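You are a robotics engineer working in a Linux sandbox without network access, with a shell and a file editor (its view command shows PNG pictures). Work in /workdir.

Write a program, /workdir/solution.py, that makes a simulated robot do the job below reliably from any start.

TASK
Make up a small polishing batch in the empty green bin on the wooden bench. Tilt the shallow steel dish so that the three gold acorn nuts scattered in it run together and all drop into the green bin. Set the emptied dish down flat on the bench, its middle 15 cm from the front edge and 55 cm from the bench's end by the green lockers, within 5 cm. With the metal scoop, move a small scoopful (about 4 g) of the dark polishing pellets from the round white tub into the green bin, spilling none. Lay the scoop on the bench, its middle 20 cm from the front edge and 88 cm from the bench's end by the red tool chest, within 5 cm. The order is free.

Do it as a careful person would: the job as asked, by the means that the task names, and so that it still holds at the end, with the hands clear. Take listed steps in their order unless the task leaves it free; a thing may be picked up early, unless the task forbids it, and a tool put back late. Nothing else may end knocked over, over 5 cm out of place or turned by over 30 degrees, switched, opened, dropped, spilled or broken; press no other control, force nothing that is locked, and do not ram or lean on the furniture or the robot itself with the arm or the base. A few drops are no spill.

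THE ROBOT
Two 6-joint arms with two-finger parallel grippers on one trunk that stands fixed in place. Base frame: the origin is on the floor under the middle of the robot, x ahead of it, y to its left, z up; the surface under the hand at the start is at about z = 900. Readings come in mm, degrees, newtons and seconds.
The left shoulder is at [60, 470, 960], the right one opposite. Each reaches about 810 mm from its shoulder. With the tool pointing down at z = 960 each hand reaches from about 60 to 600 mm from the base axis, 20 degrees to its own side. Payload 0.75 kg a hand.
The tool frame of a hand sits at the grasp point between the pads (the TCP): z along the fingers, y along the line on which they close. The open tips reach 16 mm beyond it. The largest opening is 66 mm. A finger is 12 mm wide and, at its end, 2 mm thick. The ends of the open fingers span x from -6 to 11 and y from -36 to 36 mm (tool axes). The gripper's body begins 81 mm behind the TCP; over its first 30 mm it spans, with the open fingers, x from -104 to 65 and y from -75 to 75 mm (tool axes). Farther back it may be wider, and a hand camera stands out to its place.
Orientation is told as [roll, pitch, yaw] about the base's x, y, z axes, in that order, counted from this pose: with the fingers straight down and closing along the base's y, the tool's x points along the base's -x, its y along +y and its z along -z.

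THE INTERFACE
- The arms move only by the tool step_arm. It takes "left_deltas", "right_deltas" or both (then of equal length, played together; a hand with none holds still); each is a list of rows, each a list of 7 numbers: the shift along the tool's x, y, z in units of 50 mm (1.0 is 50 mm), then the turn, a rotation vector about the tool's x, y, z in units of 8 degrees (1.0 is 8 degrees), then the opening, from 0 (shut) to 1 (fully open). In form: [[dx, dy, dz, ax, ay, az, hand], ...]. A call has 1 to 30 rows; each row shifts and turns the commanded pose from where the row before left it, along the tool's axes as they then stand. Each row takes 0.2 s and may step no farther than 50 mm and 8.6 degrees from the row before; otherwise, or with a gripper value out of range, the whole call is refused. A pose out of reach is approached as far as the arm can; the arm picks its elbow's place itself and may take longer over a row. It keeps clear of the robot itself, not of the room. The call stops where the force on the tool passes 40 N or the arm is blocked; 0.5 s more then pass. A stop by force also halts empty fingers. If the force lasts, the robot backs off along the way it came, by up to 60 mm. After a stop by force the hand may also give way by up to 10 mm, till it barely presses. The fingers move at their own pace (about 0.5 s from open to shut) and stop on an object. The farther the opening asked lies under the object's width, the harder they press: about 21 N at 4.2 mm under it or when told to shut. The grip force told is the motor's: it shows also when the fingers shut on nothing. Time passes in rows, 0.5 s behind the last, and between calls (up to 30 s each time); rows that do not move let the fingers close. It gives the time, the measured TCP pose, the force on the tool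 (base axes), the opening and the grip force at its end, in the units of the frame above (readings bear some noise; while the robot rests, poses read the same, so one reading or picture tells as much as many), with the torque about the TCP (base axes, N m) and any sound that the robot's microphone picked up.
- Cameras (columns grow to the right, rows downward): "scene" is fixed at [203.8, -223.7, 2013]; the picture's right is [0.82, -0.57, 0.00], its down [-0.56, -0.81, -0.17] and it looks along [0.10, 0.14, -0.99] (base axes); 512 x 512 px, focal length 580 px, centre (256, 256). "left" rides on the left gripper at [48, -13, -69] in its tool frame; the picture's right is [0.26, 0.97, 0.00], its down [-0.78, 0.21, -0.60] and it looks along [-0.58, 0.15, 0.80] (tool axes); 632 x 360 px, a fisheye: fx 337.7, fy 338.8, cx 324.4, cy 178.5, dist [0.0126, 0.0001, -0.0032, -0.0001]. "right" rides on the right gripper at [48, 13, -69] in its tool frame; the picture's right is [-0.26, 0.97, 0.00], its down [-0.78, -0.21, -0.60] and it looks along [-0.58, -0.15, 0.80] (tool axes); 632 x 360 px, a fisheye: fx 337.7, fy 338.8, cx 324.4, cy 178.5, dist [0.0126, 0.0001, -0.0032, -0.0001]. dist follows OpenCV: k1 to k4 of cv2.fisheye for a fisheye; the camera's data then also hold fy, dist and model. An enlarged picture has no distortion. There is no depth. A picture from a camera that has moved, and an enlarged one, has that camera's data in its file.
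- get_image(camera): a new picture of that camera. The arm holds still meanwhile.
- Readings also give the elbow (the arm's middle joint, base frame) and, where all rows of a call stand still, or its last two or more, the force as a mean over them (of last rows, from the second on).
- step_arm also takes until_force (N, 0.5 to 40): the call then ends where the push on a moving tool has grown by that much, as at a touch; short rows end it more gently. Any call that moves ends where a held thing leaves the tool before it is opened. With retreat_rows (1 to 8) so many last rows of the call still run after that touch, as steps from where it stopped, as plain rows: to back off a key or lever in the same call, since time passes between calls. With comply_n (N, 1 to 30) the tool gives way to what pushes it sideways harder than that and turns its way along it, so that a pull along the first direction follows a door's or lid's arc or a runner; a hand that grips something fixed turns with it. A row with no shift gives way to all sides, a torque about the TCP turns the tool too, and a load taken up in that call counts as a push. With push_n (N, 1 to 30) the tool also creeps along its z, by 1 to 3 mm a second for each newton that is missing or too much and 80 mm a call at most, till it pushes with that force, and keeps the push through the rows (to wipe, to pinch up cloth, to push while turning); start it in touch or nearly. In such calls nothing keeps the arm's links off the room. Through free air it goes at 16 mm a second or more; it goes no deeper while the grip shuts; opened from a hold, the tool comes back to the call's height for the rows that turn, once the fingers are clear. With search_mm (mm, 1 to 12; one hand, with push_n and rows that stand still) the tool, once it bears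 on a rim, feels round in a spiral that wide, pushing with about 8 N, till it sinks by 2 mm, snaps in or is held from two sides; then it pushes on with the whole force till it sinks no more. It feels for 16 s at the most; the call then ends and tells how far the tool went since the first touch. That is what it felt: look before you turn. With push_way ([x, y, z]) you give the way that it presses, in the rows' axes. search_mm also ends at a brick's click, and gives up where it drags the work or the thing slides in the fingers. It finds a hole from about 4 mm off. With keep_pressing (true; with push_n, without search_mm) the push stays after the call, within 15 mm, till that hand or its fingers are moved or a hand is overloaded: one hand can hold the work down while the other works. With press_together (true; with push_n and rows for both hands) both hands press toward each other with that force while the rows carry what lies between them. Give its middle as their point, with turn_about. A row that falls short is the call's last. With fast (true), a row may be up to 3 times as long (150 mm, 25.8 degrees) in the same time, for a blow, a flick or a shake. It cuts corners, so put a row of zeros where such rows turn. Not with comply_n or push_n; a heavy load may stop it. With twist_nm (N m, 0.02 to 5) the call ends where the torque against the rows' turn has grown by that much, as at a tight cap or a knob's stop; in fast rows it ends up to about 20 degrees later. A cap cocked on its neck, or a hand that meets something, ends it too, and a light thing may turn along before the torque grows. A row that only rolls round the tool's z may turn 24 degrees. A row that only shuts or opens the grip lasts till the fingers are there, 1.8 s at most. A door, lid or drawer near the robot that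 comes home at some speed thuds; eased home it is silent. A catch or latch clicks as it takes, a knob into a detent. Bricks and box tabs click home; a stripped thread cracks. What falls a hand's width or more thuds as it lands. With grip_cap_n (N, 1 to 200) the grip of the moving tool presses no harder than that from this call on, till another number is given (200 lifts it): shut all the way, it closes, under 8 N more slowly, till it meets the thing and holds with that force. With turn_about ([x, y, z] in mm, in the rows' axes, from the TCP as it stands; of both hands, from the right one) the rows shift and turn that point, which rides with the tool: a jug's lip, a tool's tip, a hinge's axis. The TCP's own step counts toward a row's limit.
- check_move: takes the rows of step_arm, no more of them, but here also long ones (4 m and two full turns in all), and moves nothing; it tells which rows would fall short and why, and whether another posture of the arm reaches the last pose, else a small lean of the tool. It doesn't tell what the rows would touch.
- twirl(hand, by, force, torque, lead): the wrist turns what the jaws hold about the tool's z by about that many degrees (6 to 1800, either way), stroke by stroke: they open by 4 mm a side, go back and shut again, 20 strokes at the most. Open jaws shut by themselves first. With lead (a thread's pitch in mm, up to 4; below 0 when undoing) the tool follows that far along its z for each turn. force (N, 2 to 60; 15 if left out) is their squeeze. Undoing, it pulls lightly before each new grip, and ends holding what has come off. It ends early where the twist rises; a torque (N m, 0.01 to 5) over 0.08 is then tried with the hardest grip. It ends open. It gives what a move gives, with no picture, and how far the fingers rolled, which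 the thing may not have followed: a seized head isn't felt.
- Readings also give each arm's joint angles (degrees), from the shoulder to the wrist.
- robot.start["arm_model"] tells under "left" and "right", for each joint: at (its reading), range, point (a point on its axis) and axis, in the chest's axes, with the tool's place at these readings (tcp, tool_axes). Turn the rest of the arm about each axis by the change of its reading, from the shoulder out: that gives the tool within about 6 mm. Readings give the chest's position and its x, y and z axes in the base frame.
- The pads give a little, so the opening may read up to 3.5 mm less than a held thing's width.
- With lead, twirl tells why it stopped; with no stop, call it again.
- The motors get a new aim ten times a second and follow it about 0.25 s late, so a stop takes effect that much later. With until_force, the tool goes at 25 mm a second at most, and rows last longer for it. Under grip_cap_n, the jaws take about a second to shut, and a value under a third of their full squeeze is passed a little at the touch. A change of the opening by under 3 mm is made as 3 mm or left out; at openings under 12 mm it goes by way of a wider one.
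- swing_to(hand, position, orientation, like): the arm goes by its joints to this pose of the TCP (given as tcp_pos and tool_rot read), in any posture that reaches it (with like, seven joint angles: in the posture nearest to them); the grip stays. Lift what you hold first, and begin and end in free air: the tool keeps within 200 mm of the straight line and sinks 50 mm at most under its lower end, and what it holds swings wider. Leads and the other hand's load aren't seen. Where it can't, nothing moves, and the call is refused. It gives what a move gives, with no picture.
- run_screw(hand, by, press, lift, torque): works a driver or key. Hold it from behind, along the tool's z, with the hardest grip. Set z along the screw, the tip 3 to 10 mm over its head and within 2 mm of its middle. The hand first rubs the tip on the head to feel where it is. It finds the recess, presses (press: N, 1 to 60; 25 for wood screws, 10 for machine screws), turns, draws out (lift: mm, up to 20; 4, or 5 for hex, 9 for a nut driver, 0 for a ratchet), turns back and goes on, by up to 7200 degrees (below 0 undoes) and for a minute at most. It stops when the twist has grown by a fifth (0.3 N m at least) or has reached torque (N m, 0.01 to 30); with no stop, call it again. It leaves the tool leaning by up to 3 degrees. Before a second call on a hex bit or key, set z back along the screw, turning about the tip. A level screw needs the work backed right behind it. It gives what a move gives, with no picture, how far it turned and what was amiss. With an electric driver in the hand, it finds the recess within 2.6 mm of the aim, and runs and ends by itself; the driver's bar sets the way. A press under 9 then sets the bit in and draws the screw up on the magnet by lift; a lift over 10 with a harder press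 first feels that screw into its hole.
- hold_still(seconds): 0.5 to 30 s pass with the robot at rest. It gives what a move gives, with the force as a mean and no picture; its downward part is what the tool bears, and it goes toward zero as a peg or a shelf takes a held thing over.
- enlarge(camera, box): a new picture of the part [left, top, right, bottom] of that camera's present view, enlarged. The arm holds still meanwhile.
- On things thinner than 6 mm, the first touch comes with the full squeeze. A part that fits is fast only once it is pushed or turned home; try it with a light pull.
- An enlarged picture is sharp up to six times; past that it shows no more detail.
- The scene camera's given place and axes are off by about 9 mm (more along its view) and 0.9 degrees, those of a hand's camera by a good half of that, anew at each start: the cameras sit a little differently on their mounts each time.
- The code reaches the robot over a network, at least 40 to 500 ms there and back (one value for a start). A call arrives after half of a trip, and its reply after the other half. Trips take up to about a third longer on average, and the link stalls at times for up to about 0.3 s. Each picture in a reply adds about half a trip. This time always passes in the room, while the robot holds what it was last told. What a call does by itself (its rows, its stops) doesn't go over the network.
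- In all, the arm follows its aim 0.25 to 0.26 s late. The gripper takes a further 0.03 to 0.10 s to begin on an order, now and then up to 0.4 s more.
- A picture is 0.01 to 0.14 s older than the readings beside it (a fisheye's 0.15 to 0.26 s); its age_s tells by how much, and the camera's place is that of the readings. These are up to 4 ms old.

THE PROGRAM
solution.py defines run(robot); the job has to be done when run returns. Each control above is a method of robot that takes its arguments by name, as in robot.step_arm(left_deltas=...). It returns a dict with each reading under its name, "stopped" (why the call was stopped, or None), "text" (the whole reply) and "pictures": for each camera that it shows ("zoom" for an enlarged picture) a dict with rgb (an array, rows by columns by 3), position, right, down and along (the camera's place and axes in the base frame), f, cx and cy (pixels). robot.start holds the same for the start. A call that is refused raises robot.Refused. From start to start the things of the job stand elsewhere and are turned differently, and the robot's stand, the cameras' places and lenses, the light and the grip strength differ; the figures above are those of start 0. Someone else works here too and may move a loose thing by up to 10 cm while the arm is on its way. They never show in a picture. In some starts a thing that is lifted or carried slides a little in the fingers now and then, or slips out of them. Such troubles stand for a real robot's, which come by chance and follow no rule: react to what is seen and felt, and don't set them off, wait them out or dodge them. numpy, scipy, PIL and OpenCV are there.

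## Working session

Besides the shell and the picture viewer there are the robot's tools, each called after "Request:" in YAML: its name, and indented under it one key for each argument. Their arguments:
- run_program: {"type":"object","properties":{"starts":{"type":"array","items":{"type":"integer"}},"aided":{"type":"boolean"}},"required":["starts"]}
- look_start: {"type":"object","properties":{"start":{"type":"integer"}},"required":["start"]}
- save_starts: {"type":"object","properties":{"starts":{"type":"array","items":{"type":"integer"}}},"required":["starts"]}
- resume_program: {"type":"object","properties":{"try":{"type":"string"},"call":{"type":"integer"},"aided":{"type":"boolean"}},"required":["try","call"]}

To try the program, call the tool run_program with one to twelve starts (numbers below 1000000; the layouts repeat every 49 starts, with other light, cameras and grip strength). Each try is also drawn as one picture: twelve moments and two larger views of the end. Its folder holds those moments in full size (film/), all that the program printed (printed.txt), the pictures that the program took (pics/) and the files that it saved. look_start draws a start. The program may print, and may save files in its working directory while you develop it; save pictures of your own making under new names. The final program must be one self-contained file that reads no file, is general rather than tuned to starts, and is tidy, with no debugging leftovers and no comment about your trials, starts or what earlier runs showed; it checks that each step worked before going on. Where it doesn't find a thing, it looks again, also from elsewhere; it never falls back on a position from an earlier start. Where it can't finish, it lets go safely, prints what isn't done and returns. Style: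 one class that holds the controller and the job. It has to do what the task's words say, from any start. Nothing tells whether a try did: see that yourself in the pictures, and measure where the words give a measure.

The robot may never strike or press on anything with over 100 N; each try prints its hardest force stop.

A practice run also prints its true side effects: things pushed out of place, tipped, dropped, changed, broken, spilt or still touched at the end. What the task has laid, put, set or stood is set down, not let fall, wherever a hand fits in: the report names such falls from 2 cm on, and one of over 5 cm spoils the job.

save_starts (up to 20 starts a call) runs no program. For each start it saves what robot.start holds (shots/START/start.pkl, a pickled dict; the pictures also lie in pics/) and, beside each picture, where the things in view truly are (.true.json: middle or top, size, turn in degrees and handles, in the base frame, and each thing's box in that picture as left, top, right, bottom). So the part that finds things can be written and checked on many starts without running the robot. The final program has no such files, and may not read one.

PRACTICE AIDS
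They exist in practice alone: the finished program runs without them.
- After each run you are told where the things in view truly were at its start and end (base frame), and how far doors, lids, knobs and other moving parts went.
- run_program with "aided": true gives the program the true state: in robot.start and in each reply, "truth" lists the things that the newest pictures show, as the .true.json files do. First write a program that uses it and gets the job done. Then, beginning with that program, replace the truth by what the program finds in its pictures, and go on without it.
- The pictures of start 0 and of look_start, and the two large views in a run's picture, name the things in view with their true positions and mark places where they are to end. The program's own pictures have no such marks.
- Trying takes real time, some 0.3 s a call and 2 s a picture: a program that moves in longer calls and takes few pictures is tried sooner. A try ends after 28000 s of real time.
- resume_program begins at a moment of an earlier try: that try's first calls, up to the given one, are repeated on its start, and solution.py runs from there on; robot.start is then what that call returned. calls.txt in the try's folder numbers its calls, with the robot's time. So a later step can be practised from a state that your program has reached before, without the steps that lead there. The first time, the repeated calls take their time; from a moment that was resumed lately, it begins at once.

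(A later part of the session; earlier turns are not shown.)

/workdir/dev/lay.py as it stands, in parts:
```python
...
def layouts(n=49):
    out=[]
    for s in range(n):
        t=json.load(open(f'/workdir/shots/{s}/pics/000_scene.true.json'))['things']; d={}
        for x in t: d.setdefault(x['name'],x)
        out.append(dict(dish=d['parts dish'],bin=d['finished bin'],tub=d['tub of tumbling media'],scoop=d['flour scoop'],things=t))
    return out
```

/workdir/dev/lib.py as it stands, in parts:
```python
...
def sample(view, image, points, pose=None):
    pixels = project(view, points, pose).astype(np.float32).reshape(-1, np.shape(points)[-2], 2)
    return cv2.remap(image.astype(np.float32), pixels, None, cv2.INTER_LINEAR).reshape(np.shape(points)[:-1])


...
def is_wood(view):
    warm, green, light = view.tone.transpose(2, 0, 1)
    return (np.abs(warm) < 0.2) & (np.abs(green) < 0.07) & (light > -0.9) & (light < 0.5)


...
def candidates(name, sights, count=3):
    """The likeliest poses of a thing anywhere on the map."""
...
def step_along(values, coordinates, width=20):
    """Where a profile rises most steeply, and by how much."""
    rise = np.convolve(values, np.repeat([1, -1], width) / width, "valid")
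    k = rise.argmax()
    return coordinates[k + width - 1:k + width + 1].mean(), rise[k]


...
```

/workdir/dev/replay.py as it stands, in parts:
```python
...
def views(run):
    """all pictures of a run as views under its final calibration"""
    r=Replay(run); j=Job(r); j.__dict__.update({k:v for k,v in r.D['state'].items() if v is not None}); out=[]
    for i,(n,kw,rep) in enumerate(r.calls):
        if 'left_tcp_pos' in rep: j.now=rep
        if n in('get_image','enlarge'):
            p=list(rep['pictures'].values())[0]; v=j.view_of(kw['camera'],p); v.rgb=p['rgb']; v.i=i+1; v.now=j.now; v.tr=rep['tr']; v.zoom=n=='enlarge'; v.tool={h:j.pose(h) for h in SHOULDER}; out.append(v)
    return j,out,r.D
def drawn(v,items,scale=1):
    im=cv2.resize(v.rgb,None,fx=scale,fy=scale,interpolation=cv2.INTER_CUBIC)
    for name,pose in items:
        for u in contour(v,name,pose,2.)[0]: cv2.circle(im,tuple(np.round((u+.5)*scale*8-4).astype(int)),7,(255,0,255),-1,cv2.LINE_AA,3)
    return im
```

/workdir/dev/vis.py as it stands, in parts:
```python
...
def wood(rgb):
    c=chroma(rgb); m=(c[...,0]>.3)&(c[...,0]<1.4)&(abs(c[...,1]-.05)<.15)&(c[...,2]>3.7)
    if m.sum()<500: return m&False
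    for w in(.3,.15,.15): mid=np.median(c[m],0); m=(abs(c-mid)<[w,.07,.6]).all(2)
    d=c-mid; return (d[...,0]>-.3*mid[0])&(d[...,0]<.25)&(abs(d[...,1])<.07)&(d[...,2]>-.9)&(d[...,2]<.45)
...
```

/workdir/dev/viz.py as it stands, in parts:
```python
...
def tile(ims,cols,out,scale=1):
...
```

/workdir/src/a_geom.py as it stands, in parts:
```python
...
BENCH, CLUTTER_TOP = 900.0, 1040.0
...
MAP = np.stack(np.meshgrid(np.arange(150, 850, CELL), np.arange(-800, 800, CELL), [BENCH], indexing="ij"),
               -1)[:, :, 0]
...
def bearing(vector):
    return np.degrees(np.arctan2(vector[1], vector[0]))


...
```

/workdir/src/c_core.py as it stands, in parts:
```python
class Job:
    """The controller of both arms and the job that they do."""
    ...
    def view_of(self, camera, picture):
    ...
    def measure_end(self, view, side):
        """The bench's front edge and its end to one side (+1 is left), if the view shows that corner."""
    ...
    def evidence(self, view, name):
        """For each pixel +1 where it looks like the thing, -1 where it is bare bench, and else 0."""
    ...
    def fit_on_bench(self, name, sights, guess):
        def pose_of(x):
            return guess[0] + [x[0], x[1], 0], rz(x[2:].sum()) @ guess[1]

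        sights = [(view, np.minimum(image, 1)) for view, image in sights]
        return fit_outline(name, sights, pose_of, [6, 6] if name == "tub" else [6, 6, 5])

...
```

```bash
cd /workdir; cat src/c_pick.py src/harness.py src/x2.py; cat dev/replay.py dev/viz.py dev/lay.py
```

```text
    # ---- taking up and setting down

    def holds(self, hand):
        return self.now[hand + "_width"] > 1.0 and self.now[hand + "_grip_force"] > 5

    def take(self, hand, name, grasp, back, opening):
        """Grip a thing that still stands where it was seen; the grasp is the tool's pose in the thing's frame."""
        seen = self.things[name]
        self.jaws[hand] = opening
        self.travel(hand, chain(seen, shifted(grasp, back + 60 * UP)))
        now = self.find(name, [hand])
        if now is None or np.abs(place(now, SHAPES[name][0]) - place(seen, SHAPES[name][0])).max() > 9:
            return False
        self.things[name] = seen
        self.move(hand, chain(seen, shifted(grasp, back + 20 * UP)))
        self.settle(hand, chain(seen, shifted(grasp, back + 20 * UP)))
        if self.move(hand, chain(seen, shifted(grasp, back)), step=10):
            self.settle(hand, chain(seen, shifted(grasp, back)))
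            self.move(hand, chain(seen, grasp), step=4)
            self.grip(hand, 0.0)
        if not self.holds(hand):
            self.release(hand, opening)
            return False
        self.held[name] = inverse(grasp)
        del self.things[name]
        return True

    def release(self, hand, opening):
        self.grip(hand, opening)
        pose = self.pose(hand)
        self.move(hand, shifted(pose, -6 * pose[1][:, 2]), shifted(pose, 60 * UP - 10 * pose[1][:, 2]), step=15)

    def tool_for(self, name, poses):
        return [chain(pose, inverse(self.held[name])) for pose in poses]

    def carry(self, hand, name, *poses, **options):
        """Take the held thing through poses; tells whether it got there in the hand."""
        way = between([chain(self.pose(hand), self.held[name]), *poses], options.get("step", 30) * 0.8,
                      options.get("swing", 6))
        return self.move(hand, *self.tool_for(name, way), **options) and self.holds(hand)

    def set_down(self, hand, name, pose, opening):
        """Lower the held thing from just above a pose till the bench bears it, and let go."""
        if self.carry(hand, name, shifted(pose, 14 * UP), step=15):
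            self.carry(hand, name, shifted(pose, -1 * UP), step=5, until_force=10)
        self.release(hand, opening)
        self.things[name] = pose

    # ---- the scoop

    def way_to(self, thing, grasp):
        return [chain(thing, shifted(grasp, shift)) for shift in (SCOOP_BACK + 60 * UP, SCOOP_BACK, 0)]

    def merit(self, hand, way, clearance):
        """The smaller of the joints' and the gripper's margins along a way."""
        return min(ease(hand, way), 2 * clearance(np.vstack([place(pose, GRIPPER) for pose in way])) - 16)

    def turn_scoop(self, clearance):
        """Lay the scoop where, and turned so that, the working grasp is easy."""
        scoop, body = self.things["scoop"], np.vstack(SHAPES["scoop"])[::3]
        disc = cone(115, 115, 70)
        spots = [np.array([self.front + x, y, BENCH]) for x in (130, 160, 190) for y in range(-540, -290, 30)]
        spot = max(spots, key=lambda p: min(clearance(p + disc), 20) + 0.1 * p[0] - 0.05 * np.linalg.norm(p - scoop[0]))
        plans = []
        for heading in range(-60, 91, 30):
            working = self.merit("right", self.way_to((spot, rz(heading)), scoop_grasp(WORKING_LEAN)), clearance)
            turn = (heading - bearing(scoop[1][:, 0])) % 360
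            for angle, lean, flip in product((turn, turn - 360), (30, 15, 0), (0, 180)):
                grasp = scoop_grasp(lean, flip)
                way = [shifted(scoop, 35 * UP)] + [(spot + 35 * UP, rz(angle * k / 6) @ scoop[1]) for k in range(7)]
                tool = self.way_to(scoop, grasp) + [chain(pose, grasp) for pose in way]
                if working > 5:
                    margin = min(working, self.merit("right", tool, clearance), 25)
                    plans.append((margin + (3 if lean else 0) - abs(angle) / 60, grasp, way))
        _, grasp, way = max(plans, key=lambda plan: plan[0])
        self.plan = _
        if self.take("right", "scoop", grasp, SCOOP_BACK, SCOOP_OPENING):
            self.carry("right", "scoop", *way, step=20)
            self.set_down("right", "scoop", shifted(way[-1], -35 * UP), SCOOP_OPENING)

    def take_scoop(self):
        for _ in range(8):
            scoop = self.search("scoop", "right")
            clearance, grasp = self.free_space("scoop"), scoop_grasp(WORKING_LEAN)
            if self.merit("right", self.way_to(scoop, grasp), clearance) < 5:
                self.turn_scoop(clearance)
            elif self.take("right", "scoop", grasp, SCOOP_BACK, SCOOP_OPENING):
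                return
        raise RuntimeError("the scoop could not be taken up")

import pickle, time, traceback
np.set_printoptions(precision=1, suppress=True, linewidth=220)
NAMES={'tub':'tub of tumbling media','bin':'finished bin','dish':'parts dish','scoop':'flour scoop'}
class Tap:
    def __init__(s,r): s.r=r; s.start=r.start; s.Refused=r.Refused; s.calls=[]; s.tr={}; s.note(r.start)
    def note(s,rep):
        t=rep.get('truth') or []
        if isinstance(t,dict): t=t['things']
        d={}
        for x in t: d.setdefault(x['name'],[]).append(x)
        s.tr.update(d); return {k:v for k,v in d.items() if k in NAMES.values() or 'nut' in k}
    def __getattr__(s,n):
        def f(**kw):
            rep=getattr(s.r,n)(**kw); t=s.note(rep)
            s.calls.append((n,kw if n!='step_arm' else {},{**{k:v for k,v in rep.items() if k not in('truth','text')},'tr':t}))
            if rep.get('stopped'): print('STOP',len(s.calls),rep['stopped'][:90])
            return rep
        return f
def T(j,name): return j.robot.tr[NAMES[name]][0]
def run(robot):
    j=Job(Tap(robot)); j.marks=[]
    try: experiment(j)
    except Exception: traceback.print_exc(limit=-3,file=__import__('sys').stdout)
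    pickle.dump(dict(start={k:v for k,v in robot.start.items()},calls=j.robot.calls,marks=j.marks,state={k:getattr(j,k,None) for k in('zero','mount','wood','things','held','front','ends')}),open('log.pkl','wb'))
def experiment(j):
    j.survey(); print('misfit %.2f'%j.misfit,j.front,j.ends)
    for name in('tub','bin','dish'): j.find(name)
    j.take_scoop(); h='right'; print('t',j.now['clock'],'w',j.now['right_width'],'plan',getattr(j,'plan',None))
    def rep(tag):
        t=T(j,'scoop'); e=chain(j.pose(h),j.held['scoop']); print(tag,'handle',(np.array(t['handles'][0])-e[0])@e[1],'centre',(np.array(t['centre'])-e[0])@e[1],'tilt',t['tilt'],end='; ')
    rep('grasp'); s=chain(j.pose(h),j.held['scoop']); j.carry(h,'scoop',shifted(s,60*UP),step=15); rep('lift'); j.look(h)
    cam=j.wide['scene'].pose[0]; g=np.array([j.front+150,min(j.things['tub'][0][1]-270,-400),BENCH]); p=g+(cam-g)*150/(cam[2]-BENCH)
    s=shifted(s,150*UP)
    def way(hd,sg): return [(p-rz(hd)@rx(r*sg)@[45,0,20],rz(hd)@rx(r*sg)) for r in(0,45,90)]
    hd,sg=max(product(range(-30,91,15),(1,-1)),key=lambda a:ease(h,j.tool_for('scoop',[s]+way(*a)))); print(hd,sg,ease(h,j.tool_for('scoop',[s]+way(hd,sg))))
    j.carry(h,'scoop',s)
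    for w in way(hd,sg):
        j.carry(h,'scoop',w); j.look_at('scene',p,110); rep('view')
from lib import *
import pickle
np.set_printoptions(precision=1, suppress=True, linewidth=220)
from viz import tile
class Replay:
    class Refused(Exception): pass
    def __init__(s,run):
        s.D=pickle.load(open(f'/workdir/runs/{run}/log.pkl','rb')); s.start=s.D['start']; s.calls=s.D['calls']; s.i=0
    def __getattr__(s,n):
        def f(**kw):
            c=s.calls[s.i]; s.i+=1; assert c[0]==n,(c[0],n,s.i); return c[2]
        return f
def views(run):
    """all pictures of a run as views under its final calibration"""
    r=Replay(run); j=Job(r); j.__dict__.update({k:v for k,v in r.D['state'].items() if v is not None}); out=[]
    for i,(n,kw,rep) in enumerate(r.calls):
        if 'left_tcp_pos' in rep: j.now=rep
        if n in('get_image','enlarge'):
            p=list(rep['pictures'].values())[0]; v=j.view_of(kw['camera'],p); v.rgb=p['rgb']; v.i=i+1; v.now=j.now; v.tr=rep['tr']; v.zoom=n=='enlarge'; v.tool={h:j.pose(h) for h in SHOULDER}; out.append(v)
    return j,out,r.D
def drawn(v,items,scale=1):
    im=cv2.resize(v.rgb,None,fx=scale,fy=scale,interpolation=cv2.INTER_CUBIC)
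    for name,pose in items:
        for u in contour(v,name,pose,2.)[0]: cv2.circle(im,tuple(np.round((u+.5)*scale*8-4).astype(int)),7,(255,0,255),-1,cv2.LINE_AA,3)
    return im
import numpy as np, cv2, pickle
from scipy.spatial.transform import Rotation as Rot
np.set_printoptions(precision=1, suppress=True, linewidth=200)
def proj(c,P):
    d=np.asarray(P,float)-c['position']; x=d@c['right']; y=d@c['down']; z=d@c['along']
    if c.get('model')=='fisheye':
        r=np.hypot(x,y)+1e-9; t=np.arctan2(r,z); k=c['dist']; td=t*(1+k[0]*t**2+k[1]*t**4+k[2]*t**6+k[3]*t**8)
        return np.stack([c['cx']+c['f']*td*x/r,c['cy']+c['fy']*td*y/r],-1)
    z=np.maximum(z,1e-3)
    return np.stack([c['cx']+c['f']*x/z,c['cy']+c['f']*y/z],-1)
def rect(c,sx,sy,yaw,z,n=20):
    t=np.linspace(-.5,.5,n); o=np.ones(n)*.5
    p=np.concatenate([np.c_[t,-o],np.c_[o,t],np.c_[-t,o],np.c_[-o,-t]])*[sx,sy]; a=np.radians(yaw)
    p=p@np.array([[np.cos(a),np.sin(a)],[-np.sin(a),np.cos(a)]])+np.array(c[:2]); return np.c_[p,np.full(len(p),z)]
def circ(c,r,z):
    t=np.linspace(0,2*np.pi,80); return np.c_[c[0]+r*np.cos(t),c[1]+r*np.sin(t),np.full(80,z)]
def draw(im,c,P,col):
    cv2.polylines(im,[np.round(np.clip(proj(c,P),-5000,5000)*8).astype(np.int32)],True,col,1,cv2.LINE_AA,3)
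def overlay(c,things):
    im=c['rgb'].copy()
    for t in things:
        if t['name'] in('parts dish','finished bin'): draw(im,c,rect(t['centre'],*t['size'][:2],t['yaw'],t['foot_top_z'][1]),(255,0,255))
        if t['name']=='flour scoop': draw(im,c,rect(t['centre'],*t['size'][:2],t['yaw'],930),(255,0,255))
        if t['name'].startswith('tub'): draw(im,c,circ(t['centre'],84,980),(255,0,255))
    return im
def tile(ims,cols,out,scale=1):
    if scale!=1: ims=[cv2.resize(i,None,fx=scale,fy=scale,interpolation=cv2.INTER_AREA) for i in ims]
    h=max(i.shape[0] for i in ims); w=max(i.shape[1] for i in ims)
    M=np.zeros((h*((len(ims)+cols-1)//cols),w*cols,3),np.uint8)
    for k,i in enumerate(ims):
        if i.ndim==2: i=np.dstack([i]*3)
        M[h*(k//cols):h*(k//cols)+i.shape[0],w*(k%cols):w*(k%cols)+i.shape[1]]=i
    cv2.imwrite(out,M[...,::-1])
import json,numpy as np
def layouts(n=49):
    out=[]
    for s in range(n):
        t=json.load(open(f'/workdir/shots/{s}/pics/000_scene.true.json'))['things']; d={}
        for x in t: d.setdefault(x['name'],x)
        out.append(dict(dish=d['parts dish'],bin=d['finished bin'],tub=d['tub of tumbling media'],scoop=d['flour scoop'],things=t))
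    return out
```

```bash
cd /workdir; cat src/build.sh; ls runs | tail -8; cat dev/r7.py; cat dev/e8.py | head -80; cat dev/dig.py | head -80
```

```text
#!/bin/bash
cd /workdir/src; cat a_geom.py a_shapes.py b_vision.py c_*.py > ../dev/lib.py
cat ../dev/lib.py harness.py "$@" > ../solution.py; python3 -m py_compile ../solution.py
015_start27
015_start39
016_start1
016_start14
016_start27
016_start32
016_start39
016_start47
from replay import *
import sys
ims=[]
for n in(39,14,27,1):
    j,V,D=views(f'016_start{n}'); k=[i for i,v in enumerate(V) if v.camera=='right' and v.tool['right'][0][2]<1000]
    if not k: print(n,'none'); continue
    v=V[k[0]]; z=V[k[0]+1]; pre=[u for u in V[:k[0]] if u.zoom][-1]; j.things.pop('scoop',None)
    S=[(pre,j.evidence(pre,'scoop'))]; p0=max((j.fit_on_bench('scoop',S,g) for g in candidates('scoop',S)),key=lambda f:f[1]-3*f[2])
    S=[(u,j.evidence(u,'scoop')) for u in(z,v)]; p1=j.fit_on_bench('scoop',S,p0[0])
    print(n,p0[0][0],bearing(p0[0][1][:,0]).round(1),np.round(p0[1:],2)*100,'->',p1[0][0],bearing(p1[0][1][:,0]).round(1),[np.round(agreement('scoop',[s],p1[0]),2)*100 for s in S],v.tr.get('flour scoop',[{}])[0].get('centre'))
    ims+=[drawn(pre,[('scoop',p0[0])]),drawn(z,[('scoop',p0[0])]),drawn(v,[('scoop',p0[0])])]
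tile(ims[:9],3,'m.png',.75)
def run(robot):
    s=Mot(robot); h='left'
    dish=np.array(s.T('parts dish')['centre'],float); dish[2]=900; b=np.array(s.T('finished bin')['centre'],float)
    Rt=ry(-40)@DOWN; Gp=np.array([0,74,26.]); gam=-30; o=rz(gam)@[0,-1,0]; lip=np.array([-60,-75,25.]); ax=np.cross([0,0,1],o)
    def rep(tag):
        d=s.T('parts dish'); p,R=s.pose(h); D=R@Rt.T; c=p+D@([0,0,12]-Gp)
        print(tag,'err',s.err[0],'dish-exp',d['centre']-c,'tilt',d.get('tilt'),round(np.degrees(np.arccos(D[2,2]))),'nuts',[(D.T@(np.array(n['centre'])-d['centre'])).round().astype(int).tolist() for n in s.tr['tarnished acorn nut']],'w',s.now[h+'_width'])
    s.jaw[h]=.5
    s.move(h,[(dish+Gp+[-20,0,70],Rt)],tag='hover'); print('hover',s.err)
    s.pic('left','hover'); s.zoom_at(dish+[0,-40,0],220,'hover')
    dish=np.array(s.T('parts dish')['centre'],float); dish[2]=900
    s.move(h,[(dish+Gp+[0,0,25],Rt),(dish+Gp,Rt)],step=15,tag='down'); print('down',s.err); s.settle(h,dish+Gp,Rt); print('settled',s.err)
    s.grip(h,0); rep('grip'); s.pic('left','grip')
    s.move(h,[(dish+Gp+[0,0,30],Rt)],step=10,tag='lift'); rep('lift'); s.pic('left','lift')
    s.move(h,[(dish+Gp+[0,0,80],Rt)],step=20,tag='lift')
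    def at(th):
        d=-130-20*min(1,th/110); D=rz(d+90-gam)@turn(ax,th)
        return np.array([*b[:2],np.interp(th,[0,60,90],[1005,990,975])])-20*rz(d)[:,0]+D@(Gp-lip),D@Rt
    s.move(h,[at(0)],step=20,swing=4,tag='over'); rep('over')
    last=0
    for th in(30,60,80,90,100,110,120,130):
        s.move(h,[at(t) for t in np.linspace(last,th,4)[1:]],swing=3,tag='tilt'); last=th; rep('tilt %d'%th)
        if th in(60,100): s.zoom_at(b,150,'tilt'); s.pic('left','tilt')
        if all(n['centre'][2]<950 for n in s.tr['tarnished acorn nut']): break
    s.pic('left','out')
    s.move(h,[at(t) for t in np.linspace(last,0,7)[1:]],tag='back'); rep('back')
    print('nuts',[n['centre']-b for n in s.tr['tarnished acorn nut']])
    g=dish+[10,100,0]
    s.move(h,[(g+Gp+[0,0,80],Rt),(g+Gp+[0,0,25],Rt)],tag='carry'); rep('carry')
    s.move(h,[(g+Gp+[0,0,-2],Rt)],step=8,tag='set'); rep('set')
    s.grip(h,.45); rep('open'); s.move(h,[(g+Gp+[0,0,50],Rt),(g+Gp+[-60,50,150],Rt)]); s.save()
class Dig(Base):
    G=np.array([-37,0,21.]); HEEL=np.array([108,0,0.]); al=49
    def tool(s,tip,hd,pitch,roll=0):
        S=rot([0,0,1],hd)@rot([0,1,0],pitch)@rot([1,0,0],roll)
        return np.array(tip,float)+S@(s.G-s.HEEL), S@rpy(0,-s.al,0)
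    def tip(s):
        sc=T(s,'flour scoop'); c=np.array(sc['centre']); v=c-sc['handles'][0]; pi=np.degrees(np.arctan2(-v[2],np.hypot(*v[:2])))-3.5
        S=rot([0,0,1],np.degrees(np.arctan2(v[1],v[0])))@rot([0,1,0],pi)
        return c+S@(s.HEEL-[0,0,20.5]),round(pi),sc['tilt']
    def trial(s,name,parts,dump=True):
        h='right'
        c=np.array(T(s,'tub of tumbling media')['centre'],float); c[2]=0
        hd=np.degrees(np.arctan2(c[1]+470,c[0]-60)); S=rot([0,0,1],hd); off=np.zeros(3)
        def at(a,z,pitch,v=0,roll=0): return s.tool(c+S@[a,v,z]+off,hd,pitch,roll)
        f=parts[0][0][0]
        s.go(h,[at(f[0]+20,995,*f[2:]),at(f[0],945,*f[2:])],say=False)
        t=s.tip(); e=t[0]-(c+S@[f[0],f[3] if len(f)>3 else 0,945]); off[:2]=-e[:2]; off[2]=-e[2]*.7; print('==',name,'err',e,t[1:])
        for way,step,turn in parts:
            s.go(h,[at(*w) for w in way],step=step,turn=turn,say=False)
            t=s.tip(); c2=np.array(T(s,'tub of tumbling media')['centre']); c2[2]=0
            print('  ',way[-1],'true',S.T@(t[0]-c2),t[1:],'tub',S.T@(c2-c),'F',s.last['right_contact_force'],s.last['right_width'])
        s.go(h,[at(30,1010,0)],step=10,turn=4,say=False)
        s.zoom_at(c+S@[-10,0,1000],90,name)
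        if dump:
            s.go(h,[at(0,1005,25),at(0,995,35,0,95),at(0,995,35,0,95),at(0,995,35,0,95),at(0,1005,30)],say=False)
            s.go(h,[at(0,1010,0)],say=False); s.zoom_at(c+S@[-10,0,1000],90,name+' dumped')
```

View /workdir/start0/pics/000_scene.png

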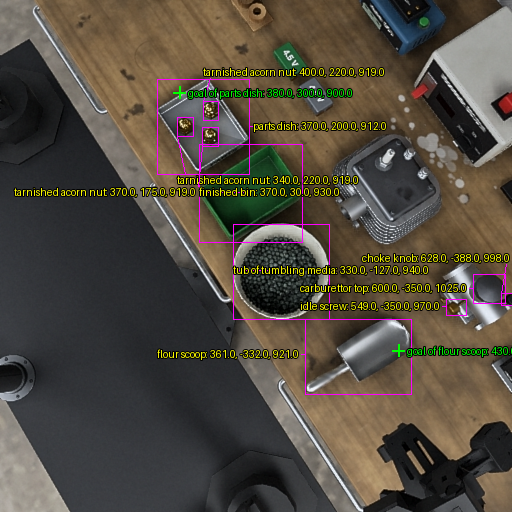

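```bash
cd /workdir/dev; cat > r8.py <<'EOF'
from replay import *
ims=[]
for n in(1,14,27,32,39,47):
    j,V,D=views(f'016_start{n}')
    hv=[v for v in V if v.camera!='scene'][12:14]
    print(n,[np.round(j.measure_end(v,s),0) for v,s in zip(hv,(1,-1))], j.front)
    if n in(14,27): ims+=[v.rgb for v in hv]
j,V,D=views('016_start32')
z=[v for v in V if v.camera=='scene'][11:14]
print([(v.i,v.zoom) for v in V if v.camera=='scene'])
tile(ims,2,'m.png',.8)
j.things.pop('scoop',None)
ims=[]
w=z[0]; S=[(w,j.evidence(w,'scoop'))]
F=[j.fit_on_bench('scoop',S,g) for g in candidates('scoop',S)]
for f in F: print(f[0][0],bearing(f[0][1][:,0]),np.round(f[1:],2)*100)
ims=[drawn(w,[('scoop',f[0]) for f in F]),((S[0][1].clip(-1,1)+1)*127).astype(np.uint8),z[1].rgb]
tile(ims,3,'m2.png')
EOF
python3 r8.py
```

```text
1 [array([325., 803.]), array([  329., -1303.])] 327.0
14 [array([323., 801.]), array([  311., -1297.])] 317.0
27 [array([219., 909.]), array([  347., -1207.])] 283.0
32 [array([219., 855.]), array([  243., -1245.])] 231.0
39 [array([271., 905.]), array([  277., -1203.])] 274.0
47 [array([283., 799.]), array([  285., -1299.])] 284.0
[(2, False), (3, True), (4, True), (5, True), (6, True), (29, False), (30, True), (31, False), (32, True), (33, False), (34, True), (35, False), (36, True), (39, False), (40, True), (43, False), (44, True), (47, False), (48, True), (51, False), (52, True), (55, False), (56, True), (59, False), (60, True)]
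[ 392.1 -369.8  900. ] -176.18568988178072 [59. 24.]
[ 312.5 -384.4  900. ] 3.7611912989059166 [26. 39.]
[ 598.4 -338.   900. ] -79.26194371012171 [16. 43.]
```

View /workdir/dev/m.png

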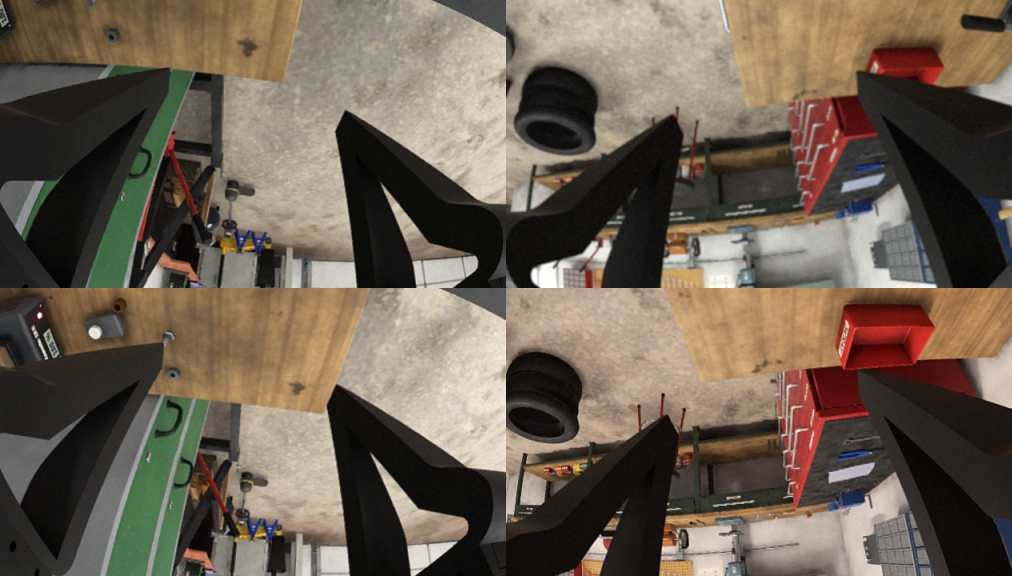

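View /workdir/dev/m2.png

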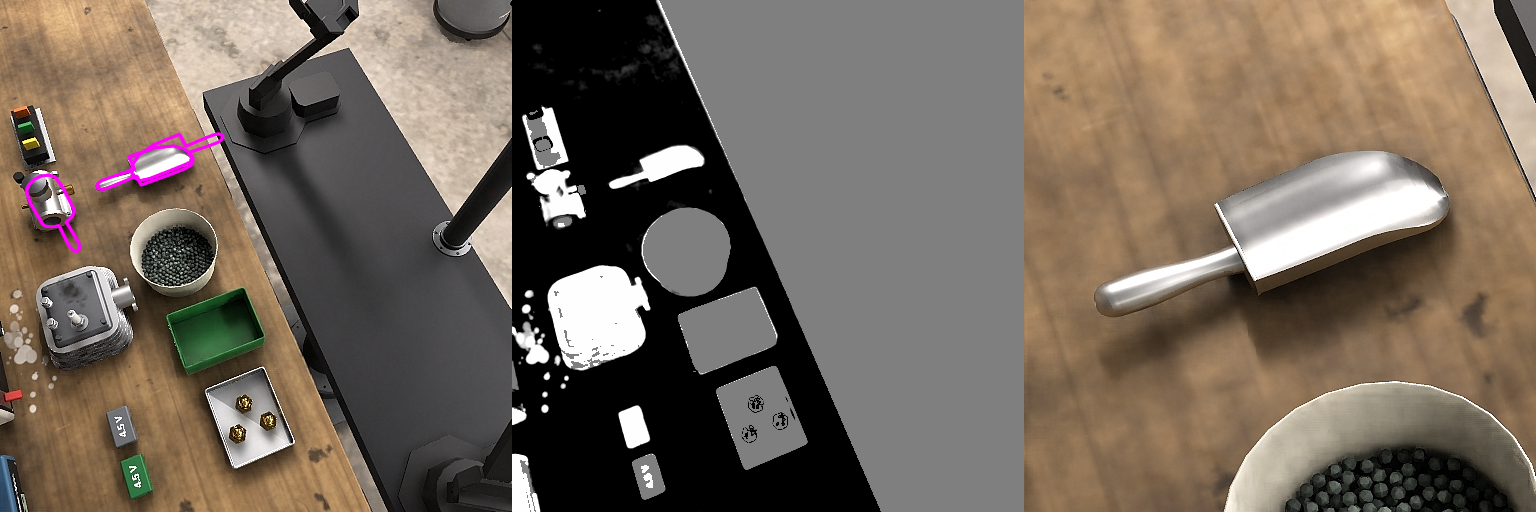

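```bash
cd /workdir/dev; cat > r9.py <<'EOF'
from replay import *
import json
from lay import layouts
ims=[]
for n in(14,27,32):
    j,V,D=views(f'016_start{n}')
    hv=[v for v in V if v.camera!='scene'][12:14]
    for v in hv:
        im=v.rgb.copy(); im[is_wood(v)]=im[is_wood(v)]//2+np.array([0,0,127],np.uint8); ims.append(im)
tile(ims,2,'m.png',.7)
class R: pass
errs=[]
for s in range(60):
    r=R(); r.start=pickle.load(open(f'/workdir/shots/{s}/start.pkl','rb')); j=Job(r)
    v=j.view_of('scene',r.start['pictures']['scene'])
    ground=MAP[:150]; wood=sample(v,is_wood(v),ground); seen=sample(v,np.ones(v.tone.shape[:2]),ground)
    f,rise=step_along(wood.sum(1)/(seen.sum(1)+3),ground[:,0,0],10)
    errs.append((s,round(f),round(rise,2)))
print([tuple(map(float,e)) for e in errs])
print(json.load(open('/workdir/shots/0/pics/000_scene.true.json')).keys())
print([t for t in layouts(1)[0]['things'] if t['name'] in('flour scoop','tarnished acorn nut','tub of tumbling media')][:4])
EOF
python3 r9.py
```

```text
[(0.0, 225.0, 0.58), (1.0, 325.0, 0.53), (2.0, 323.0, 0.71), (3.0, 235.0, 0.58), (4.0, 213.0, 0.81), (5.0, 261.0, 0.81), (6.0, 323.0, 0.84), (7.0, 291.0, 0.69), (8.0, 263.0, 0.77), (9.0, 327.0, 0.78), (10.0, 293.0, 0.75), (11.0, 221.0, 0.49), (12.0, 297.0, 0.73), (13.0, 217.0, 0.66), (14.0, 329.0, 0.62), (15.0, 329.0, 0.86), (16.0, 331.0, 0.83), (17.0, 239.0, 0.82), (18.0, 327.0, 0.72), (19.0, 279.0, 0.8), (20.0, 339.0, 0.66), (21.0, 221.0, 0.53), (22.0, 245.0, 0.48), (23.0, 235.0, 0.84), (24.0, 283.0, 0.71), (25.0, 243.0, 0.62), (26.0, 285.0, 0.78), (27.0, 241.0, 0.78), (28.0, 201.0, 0.72), (29.0, 227.0, 0.79), (30.0, 265.0, 0.7), (31.0, 283.0, 0.62), (32.0, 249.0, 0.85), (33.0, 309.0, 0.72), (34.0, 337.0, 0.57), (35.0, 229.0, 0.79), (36.0, 341.0, 0.79), (37.0, 307.0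, 0.62), (38.0, 229.0, 0.72), (39.0, 287.0, 0.94), (40.0, 363.0, 0.74), (41.0, 215.0, 0.87), (42.0, 325.0, 0.66), (43.0, 269.0, 0.9), (44.0, 269.0, 0.79), (45.0, 177.0, 0.76), (46.0, 285.0, 0.63), (47.0, 265.0, 0.71), (48.0, 339.0, 0.51), (49.0, 183.0, 0.72), (50.0, 329.0, 0.85), (51.0, 339.0, 0.68), (52.0, 221.0, 0.66), (53.0, 207.0, 0.68), (54.0, 249.0, 0.68), (55.0, 331.0, 0.95), (56.0, 291.0, 0.73), (57.0, 275.0, 0.79), (58.0, 335.0, 0.84), (59.0, 267.0, 0.78)]
dict_keys(['time_s', 'things'])
[{'name': 'tarnished acorn nut', 'centre': [340.0, 220.0, 919.0], 'size': [34.0, 29.0, 31.0], 'yaw': 0.0, 'tilt': 0, 'foot_top_z': [904.0, 935.0], 'box': [177, 117, 193, 136]}, {'name': 'tarnished acorn nut', 'centre': [370.0, 175.0, 919.0], 'size': [34.0, 29.0, 31.0], 'yaw': 0.0, 'tilt': 0, 'foot_top_z': [904.0, 935.0], 'box': [202, 127, 218, 146]}, {'name': 'tarnished acorn nut', 'centre': [400.0, 220.0, 919.0], 'size': [34.0, 29.0, 31.0], 'yaw': 0.0, 'tilt': 0, 'foot_top_z': [904.0, 935.0], 'box': [203, 101, 218, 120]}, {'name': 'flour scoop', 'centre': [361.0, -332.0, 921.0], 'size': [219.0, 75.0, 41.0], 'yaw': 177.0, 'tilt': 0, 'foot_top_z': [900.0, 941.0], 'handles': [[296.0, -330.0, 925.0]], 'box': [305, 319, 411, 394]}]
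```

View /workdir/dev/m.png

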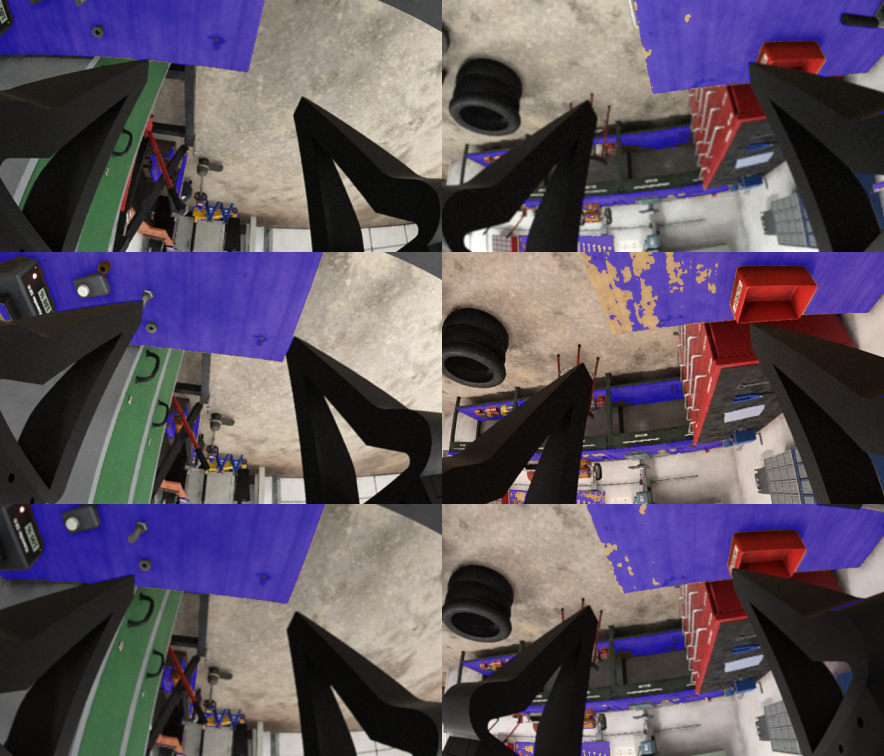

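```bash
cd /workdir/dev; cat > r10.py <<'EOF'
from replay import *
ims=[]
for n in(1,14,27,32,39,47):
    j,V,D=views(f'016_start{n}')
    hv=[v for v in V if v.camera!='scene'][12:14]
    v=[v for v in V if v.camera=='scene'][0]
    ground=MAP[:150]; wood=sample(v,is_wood(v),ground); seen=sample(v,np.ones(v.tone.shape[:2]),ground)
    f,rise=step_along(wood.sum(1)/(seen.sum(1)+3),ground[:,0,0],10); print(n,'front',f,rise.round(2))
    for v,s in zip(hv,(1,-1)):
        x,y=np.arange(f+15,f+135,2.),s*np.arange(500,1600,2.)
        g=np.stack(np.meshgrid(x,y,[BENCH],indexing='ij'),-1)[:,:,0]
        t=np.dstack([sample(v,v.tone[...,k],g) for k in range(3)]); seen=sample(v,np.ones(v.tone.shape[:2]),g)>.99
        print('  ',s,[(int(y[k]),(100*np.median(t[:,k:k+25][seen[:,k:k+25]],0)).astype(int).tolist()) for k in range(0 if s>0 else 200,300 if s>0 else 500,50) if seen[:,k:k+25].any()])
EOF
python3 r10.py
```

```text
1 front 329.0 0.9
   1 [(700, [-2, 0, 14]), (800, [-42, -5, 37]), (900, [-42, -5, 44]), (1000, [-44, -6, 43])]
   -1 [(-1000, [-6, -1, 33]), (-1100, [-6, 0, 39]), (-1200, [-7, 0, 40]), (-1300, [-32, -5, 34]), (-1400, [-36, -5, 28])]
14 front 319.0 0.78
   1 [(700, [-1, 0, 19]), (800, [-42, -5, 45]), (900, [-42, -6, 50]), (1000, [-44, -5, 49])]
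   -1 [(-1000, [-7, -1, 34]), (-1100, [-6, -1, 35]), (-1200, [-7, -1, 34]), (-1300, [-35, -5, 27]), (-1400, [-37, -5, 15])]
27 front 229.0 0.77
   1 [(600, [-6, -1, 5]), (700, [-4, 0, 11]), (800, [-5, 0, 14]), (900, [-42, -5, 42]), (1000, [-44, -6, 43])]
   -1 [(-1000, [-13, 0, 50]), (-1100, [-13, 0, 51]), (-1200, [-38, -4, 58]), (-1300, [-39, -5, 40]), (-1400, [-38, -5, 11])]
32 front 235.0 0.82
   1 [(600, [-4, 0, 17]), (700, [-4, 0, 13]), (800, [-3, 0, 23]), (900, [-45, -6, 50]), (1000, [-45, -6, 51])]
   -1 [(-1000, [-10, -1, 39]), (-1100, [-11, -1, 42]), (-1200, [-12, -1, 43]), (-1300, [-38, -4, 31]), (-1400, [-38, -4, 19])]
39 front 271.0 0.95
   1 [(600, [-6, -1, -10]), (700, [-4, 0, 1]), (800, [-4, 0, 9]), (900, [-42, -6, 39]), (1000, [-45, -6, 43])]
   -1 [(-1000, [-8, -1, 34]), (-1100, [-8, -1, 35]), (-1200, [-35, -4, 41]), (-1300, [-36, -4, 26]), (-1400, [-37, -4, 20])]
47 front 283.0 0.78
   1 [(700, [-2, 0, 13]), (800, [-43, -5, 39]), (900, [-44, -6, 45]), (1000, [-44, -6, 45])]
   -1 [(-1000, [-8, -1, 36]), (-1100, [-8, 0, 41]), (-1200, [-8, -1, 42]), (-1300, [-36, -4, 36]), (-1400, [-37, -4, 31])]
```

```bash
cd /workdir/dev; cat > r11.py <<'EOF'
from replay import *
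for n in(1,27):
    D=pickle.load(open(f'/workdir/runs/016_start{n}/log.pkl','rb')); last=None; prev=None
    for i,(name,kw,rep) in enumerate(D['calls']):
        t=rep['tr'].get('flour scoop')
        if t:
            c=(t[0]['centre'],t[0]['yaw'],t[0]['tilt'])
            if c!=last: print(n,i+1,name,rep.get('clock'),c,'hand',rep.get('right_tcp_pos'),rep.get('right_tool_rot'),'before',prev)
            last=c
        if 'right_tcp_pos' in rep: prev=rep['right_tcp_pos']
    print(len(D['calls']))
EOF
python3 r11.py; cat ../runs/016_start1/printed.txt | tail -5; ls ../runs/016_start1
```

```text
1 1 step_arm 2.6 ([481.0, -399.0, 921.0], -105.0, 0) hand [172.5, -630.4, 1230.3] [0.8, -15.2, -55.1] before None
1 40 step_arm 52.4 ([476.0, -396.0, 921.0], -105.0, 0) hand [472.4, -436.0, 983.3] [-3.0, -44.2, 78.6] before [472.3, -442.9, 1096.4]
1 41 get_image None ([449.0, -379.0, 922.0], -114.0, 30) hand None None before [472.4, -436.0, 983.3]
1 42 enlarge None ([406.0, -354.0, 920.0], -128.0, 4) hand None None before [472.4, -436.0, 983.3]
1 43 get_image None ([404.0, -353.0, 920.0], -129.0, 6) hand None None before [472.4, -436.0, 983.3]
1 44 enlarge None ([405.0, -354.0, 920.0], -129.0, 3) hand None None before [472.4, -436.0, 983.3]
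1 45 step_arm 55.6 ([406.0, -354.0, 921.0], -129.0, 0) hand [473.9, -435.8, 1104.4] [-2.8, -44.0, 78.2] before [472.4, -436.0, 983.3]
128
27 1 step_arm 2.7 ([419.0, -347.0, 921.0], -62.0, 0) hand [170.6, -631.2, 1229.5] [0.4, -14.9, -55.1] before None
27 46 step_arm 51.9 ([416.0, -346.0, 921.0], -62.0, 0) hand [435.4, -380.1, 915.9] [-0.5, 0.3, -64.1] before [436.4, -381.1, 916.0]
27 47 step_arm 54.6 ([408.0, -357.0, 959.0], -90.0, 1) hand [409.2, -395.6, 953.8] [-1.2, 1.1, -91.7] before [435.4, -380.1, 915.9]
27 48 step_arm 55.6 ([408.0, -358.0, 942.0], -90.0, 1) hand [409.8, -397.7, 937.2] [-0.2, 0.2, -91.8] before [409.2, -395.6, 953.8]
27 49 step_arm 57.1 ([407.0, -360.0, 922.0], -90.0, 1) hand [408.8, -398.9, 916.4] [-0.5, 0.8, -92.1] before [409.8, -397.7, 937.2]
27 50 step_arm 59.1 ([407.0, -359.0, 921.0], -90.0, 0) hand [408.6, -398.8, 915.9] [-0.5, 0.8, -92.1] before [408.8, -398.9, 916.4]
134
    j.take_scoop(); h='right'; print('t',j.now['clock'],'w',j.now['right_width'],'plan',getattr(j,'plan',None))
    ~~~~~~~~~~~~^^
  File "solution.py", line 731, in take_scoop
    raise RuntimeError("the scoop could not be taken up")
RuntimeError: the scoop could not be taken up
calls.txt
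film
film.png
log.pkl
pics
printed.txt
solution.py
```

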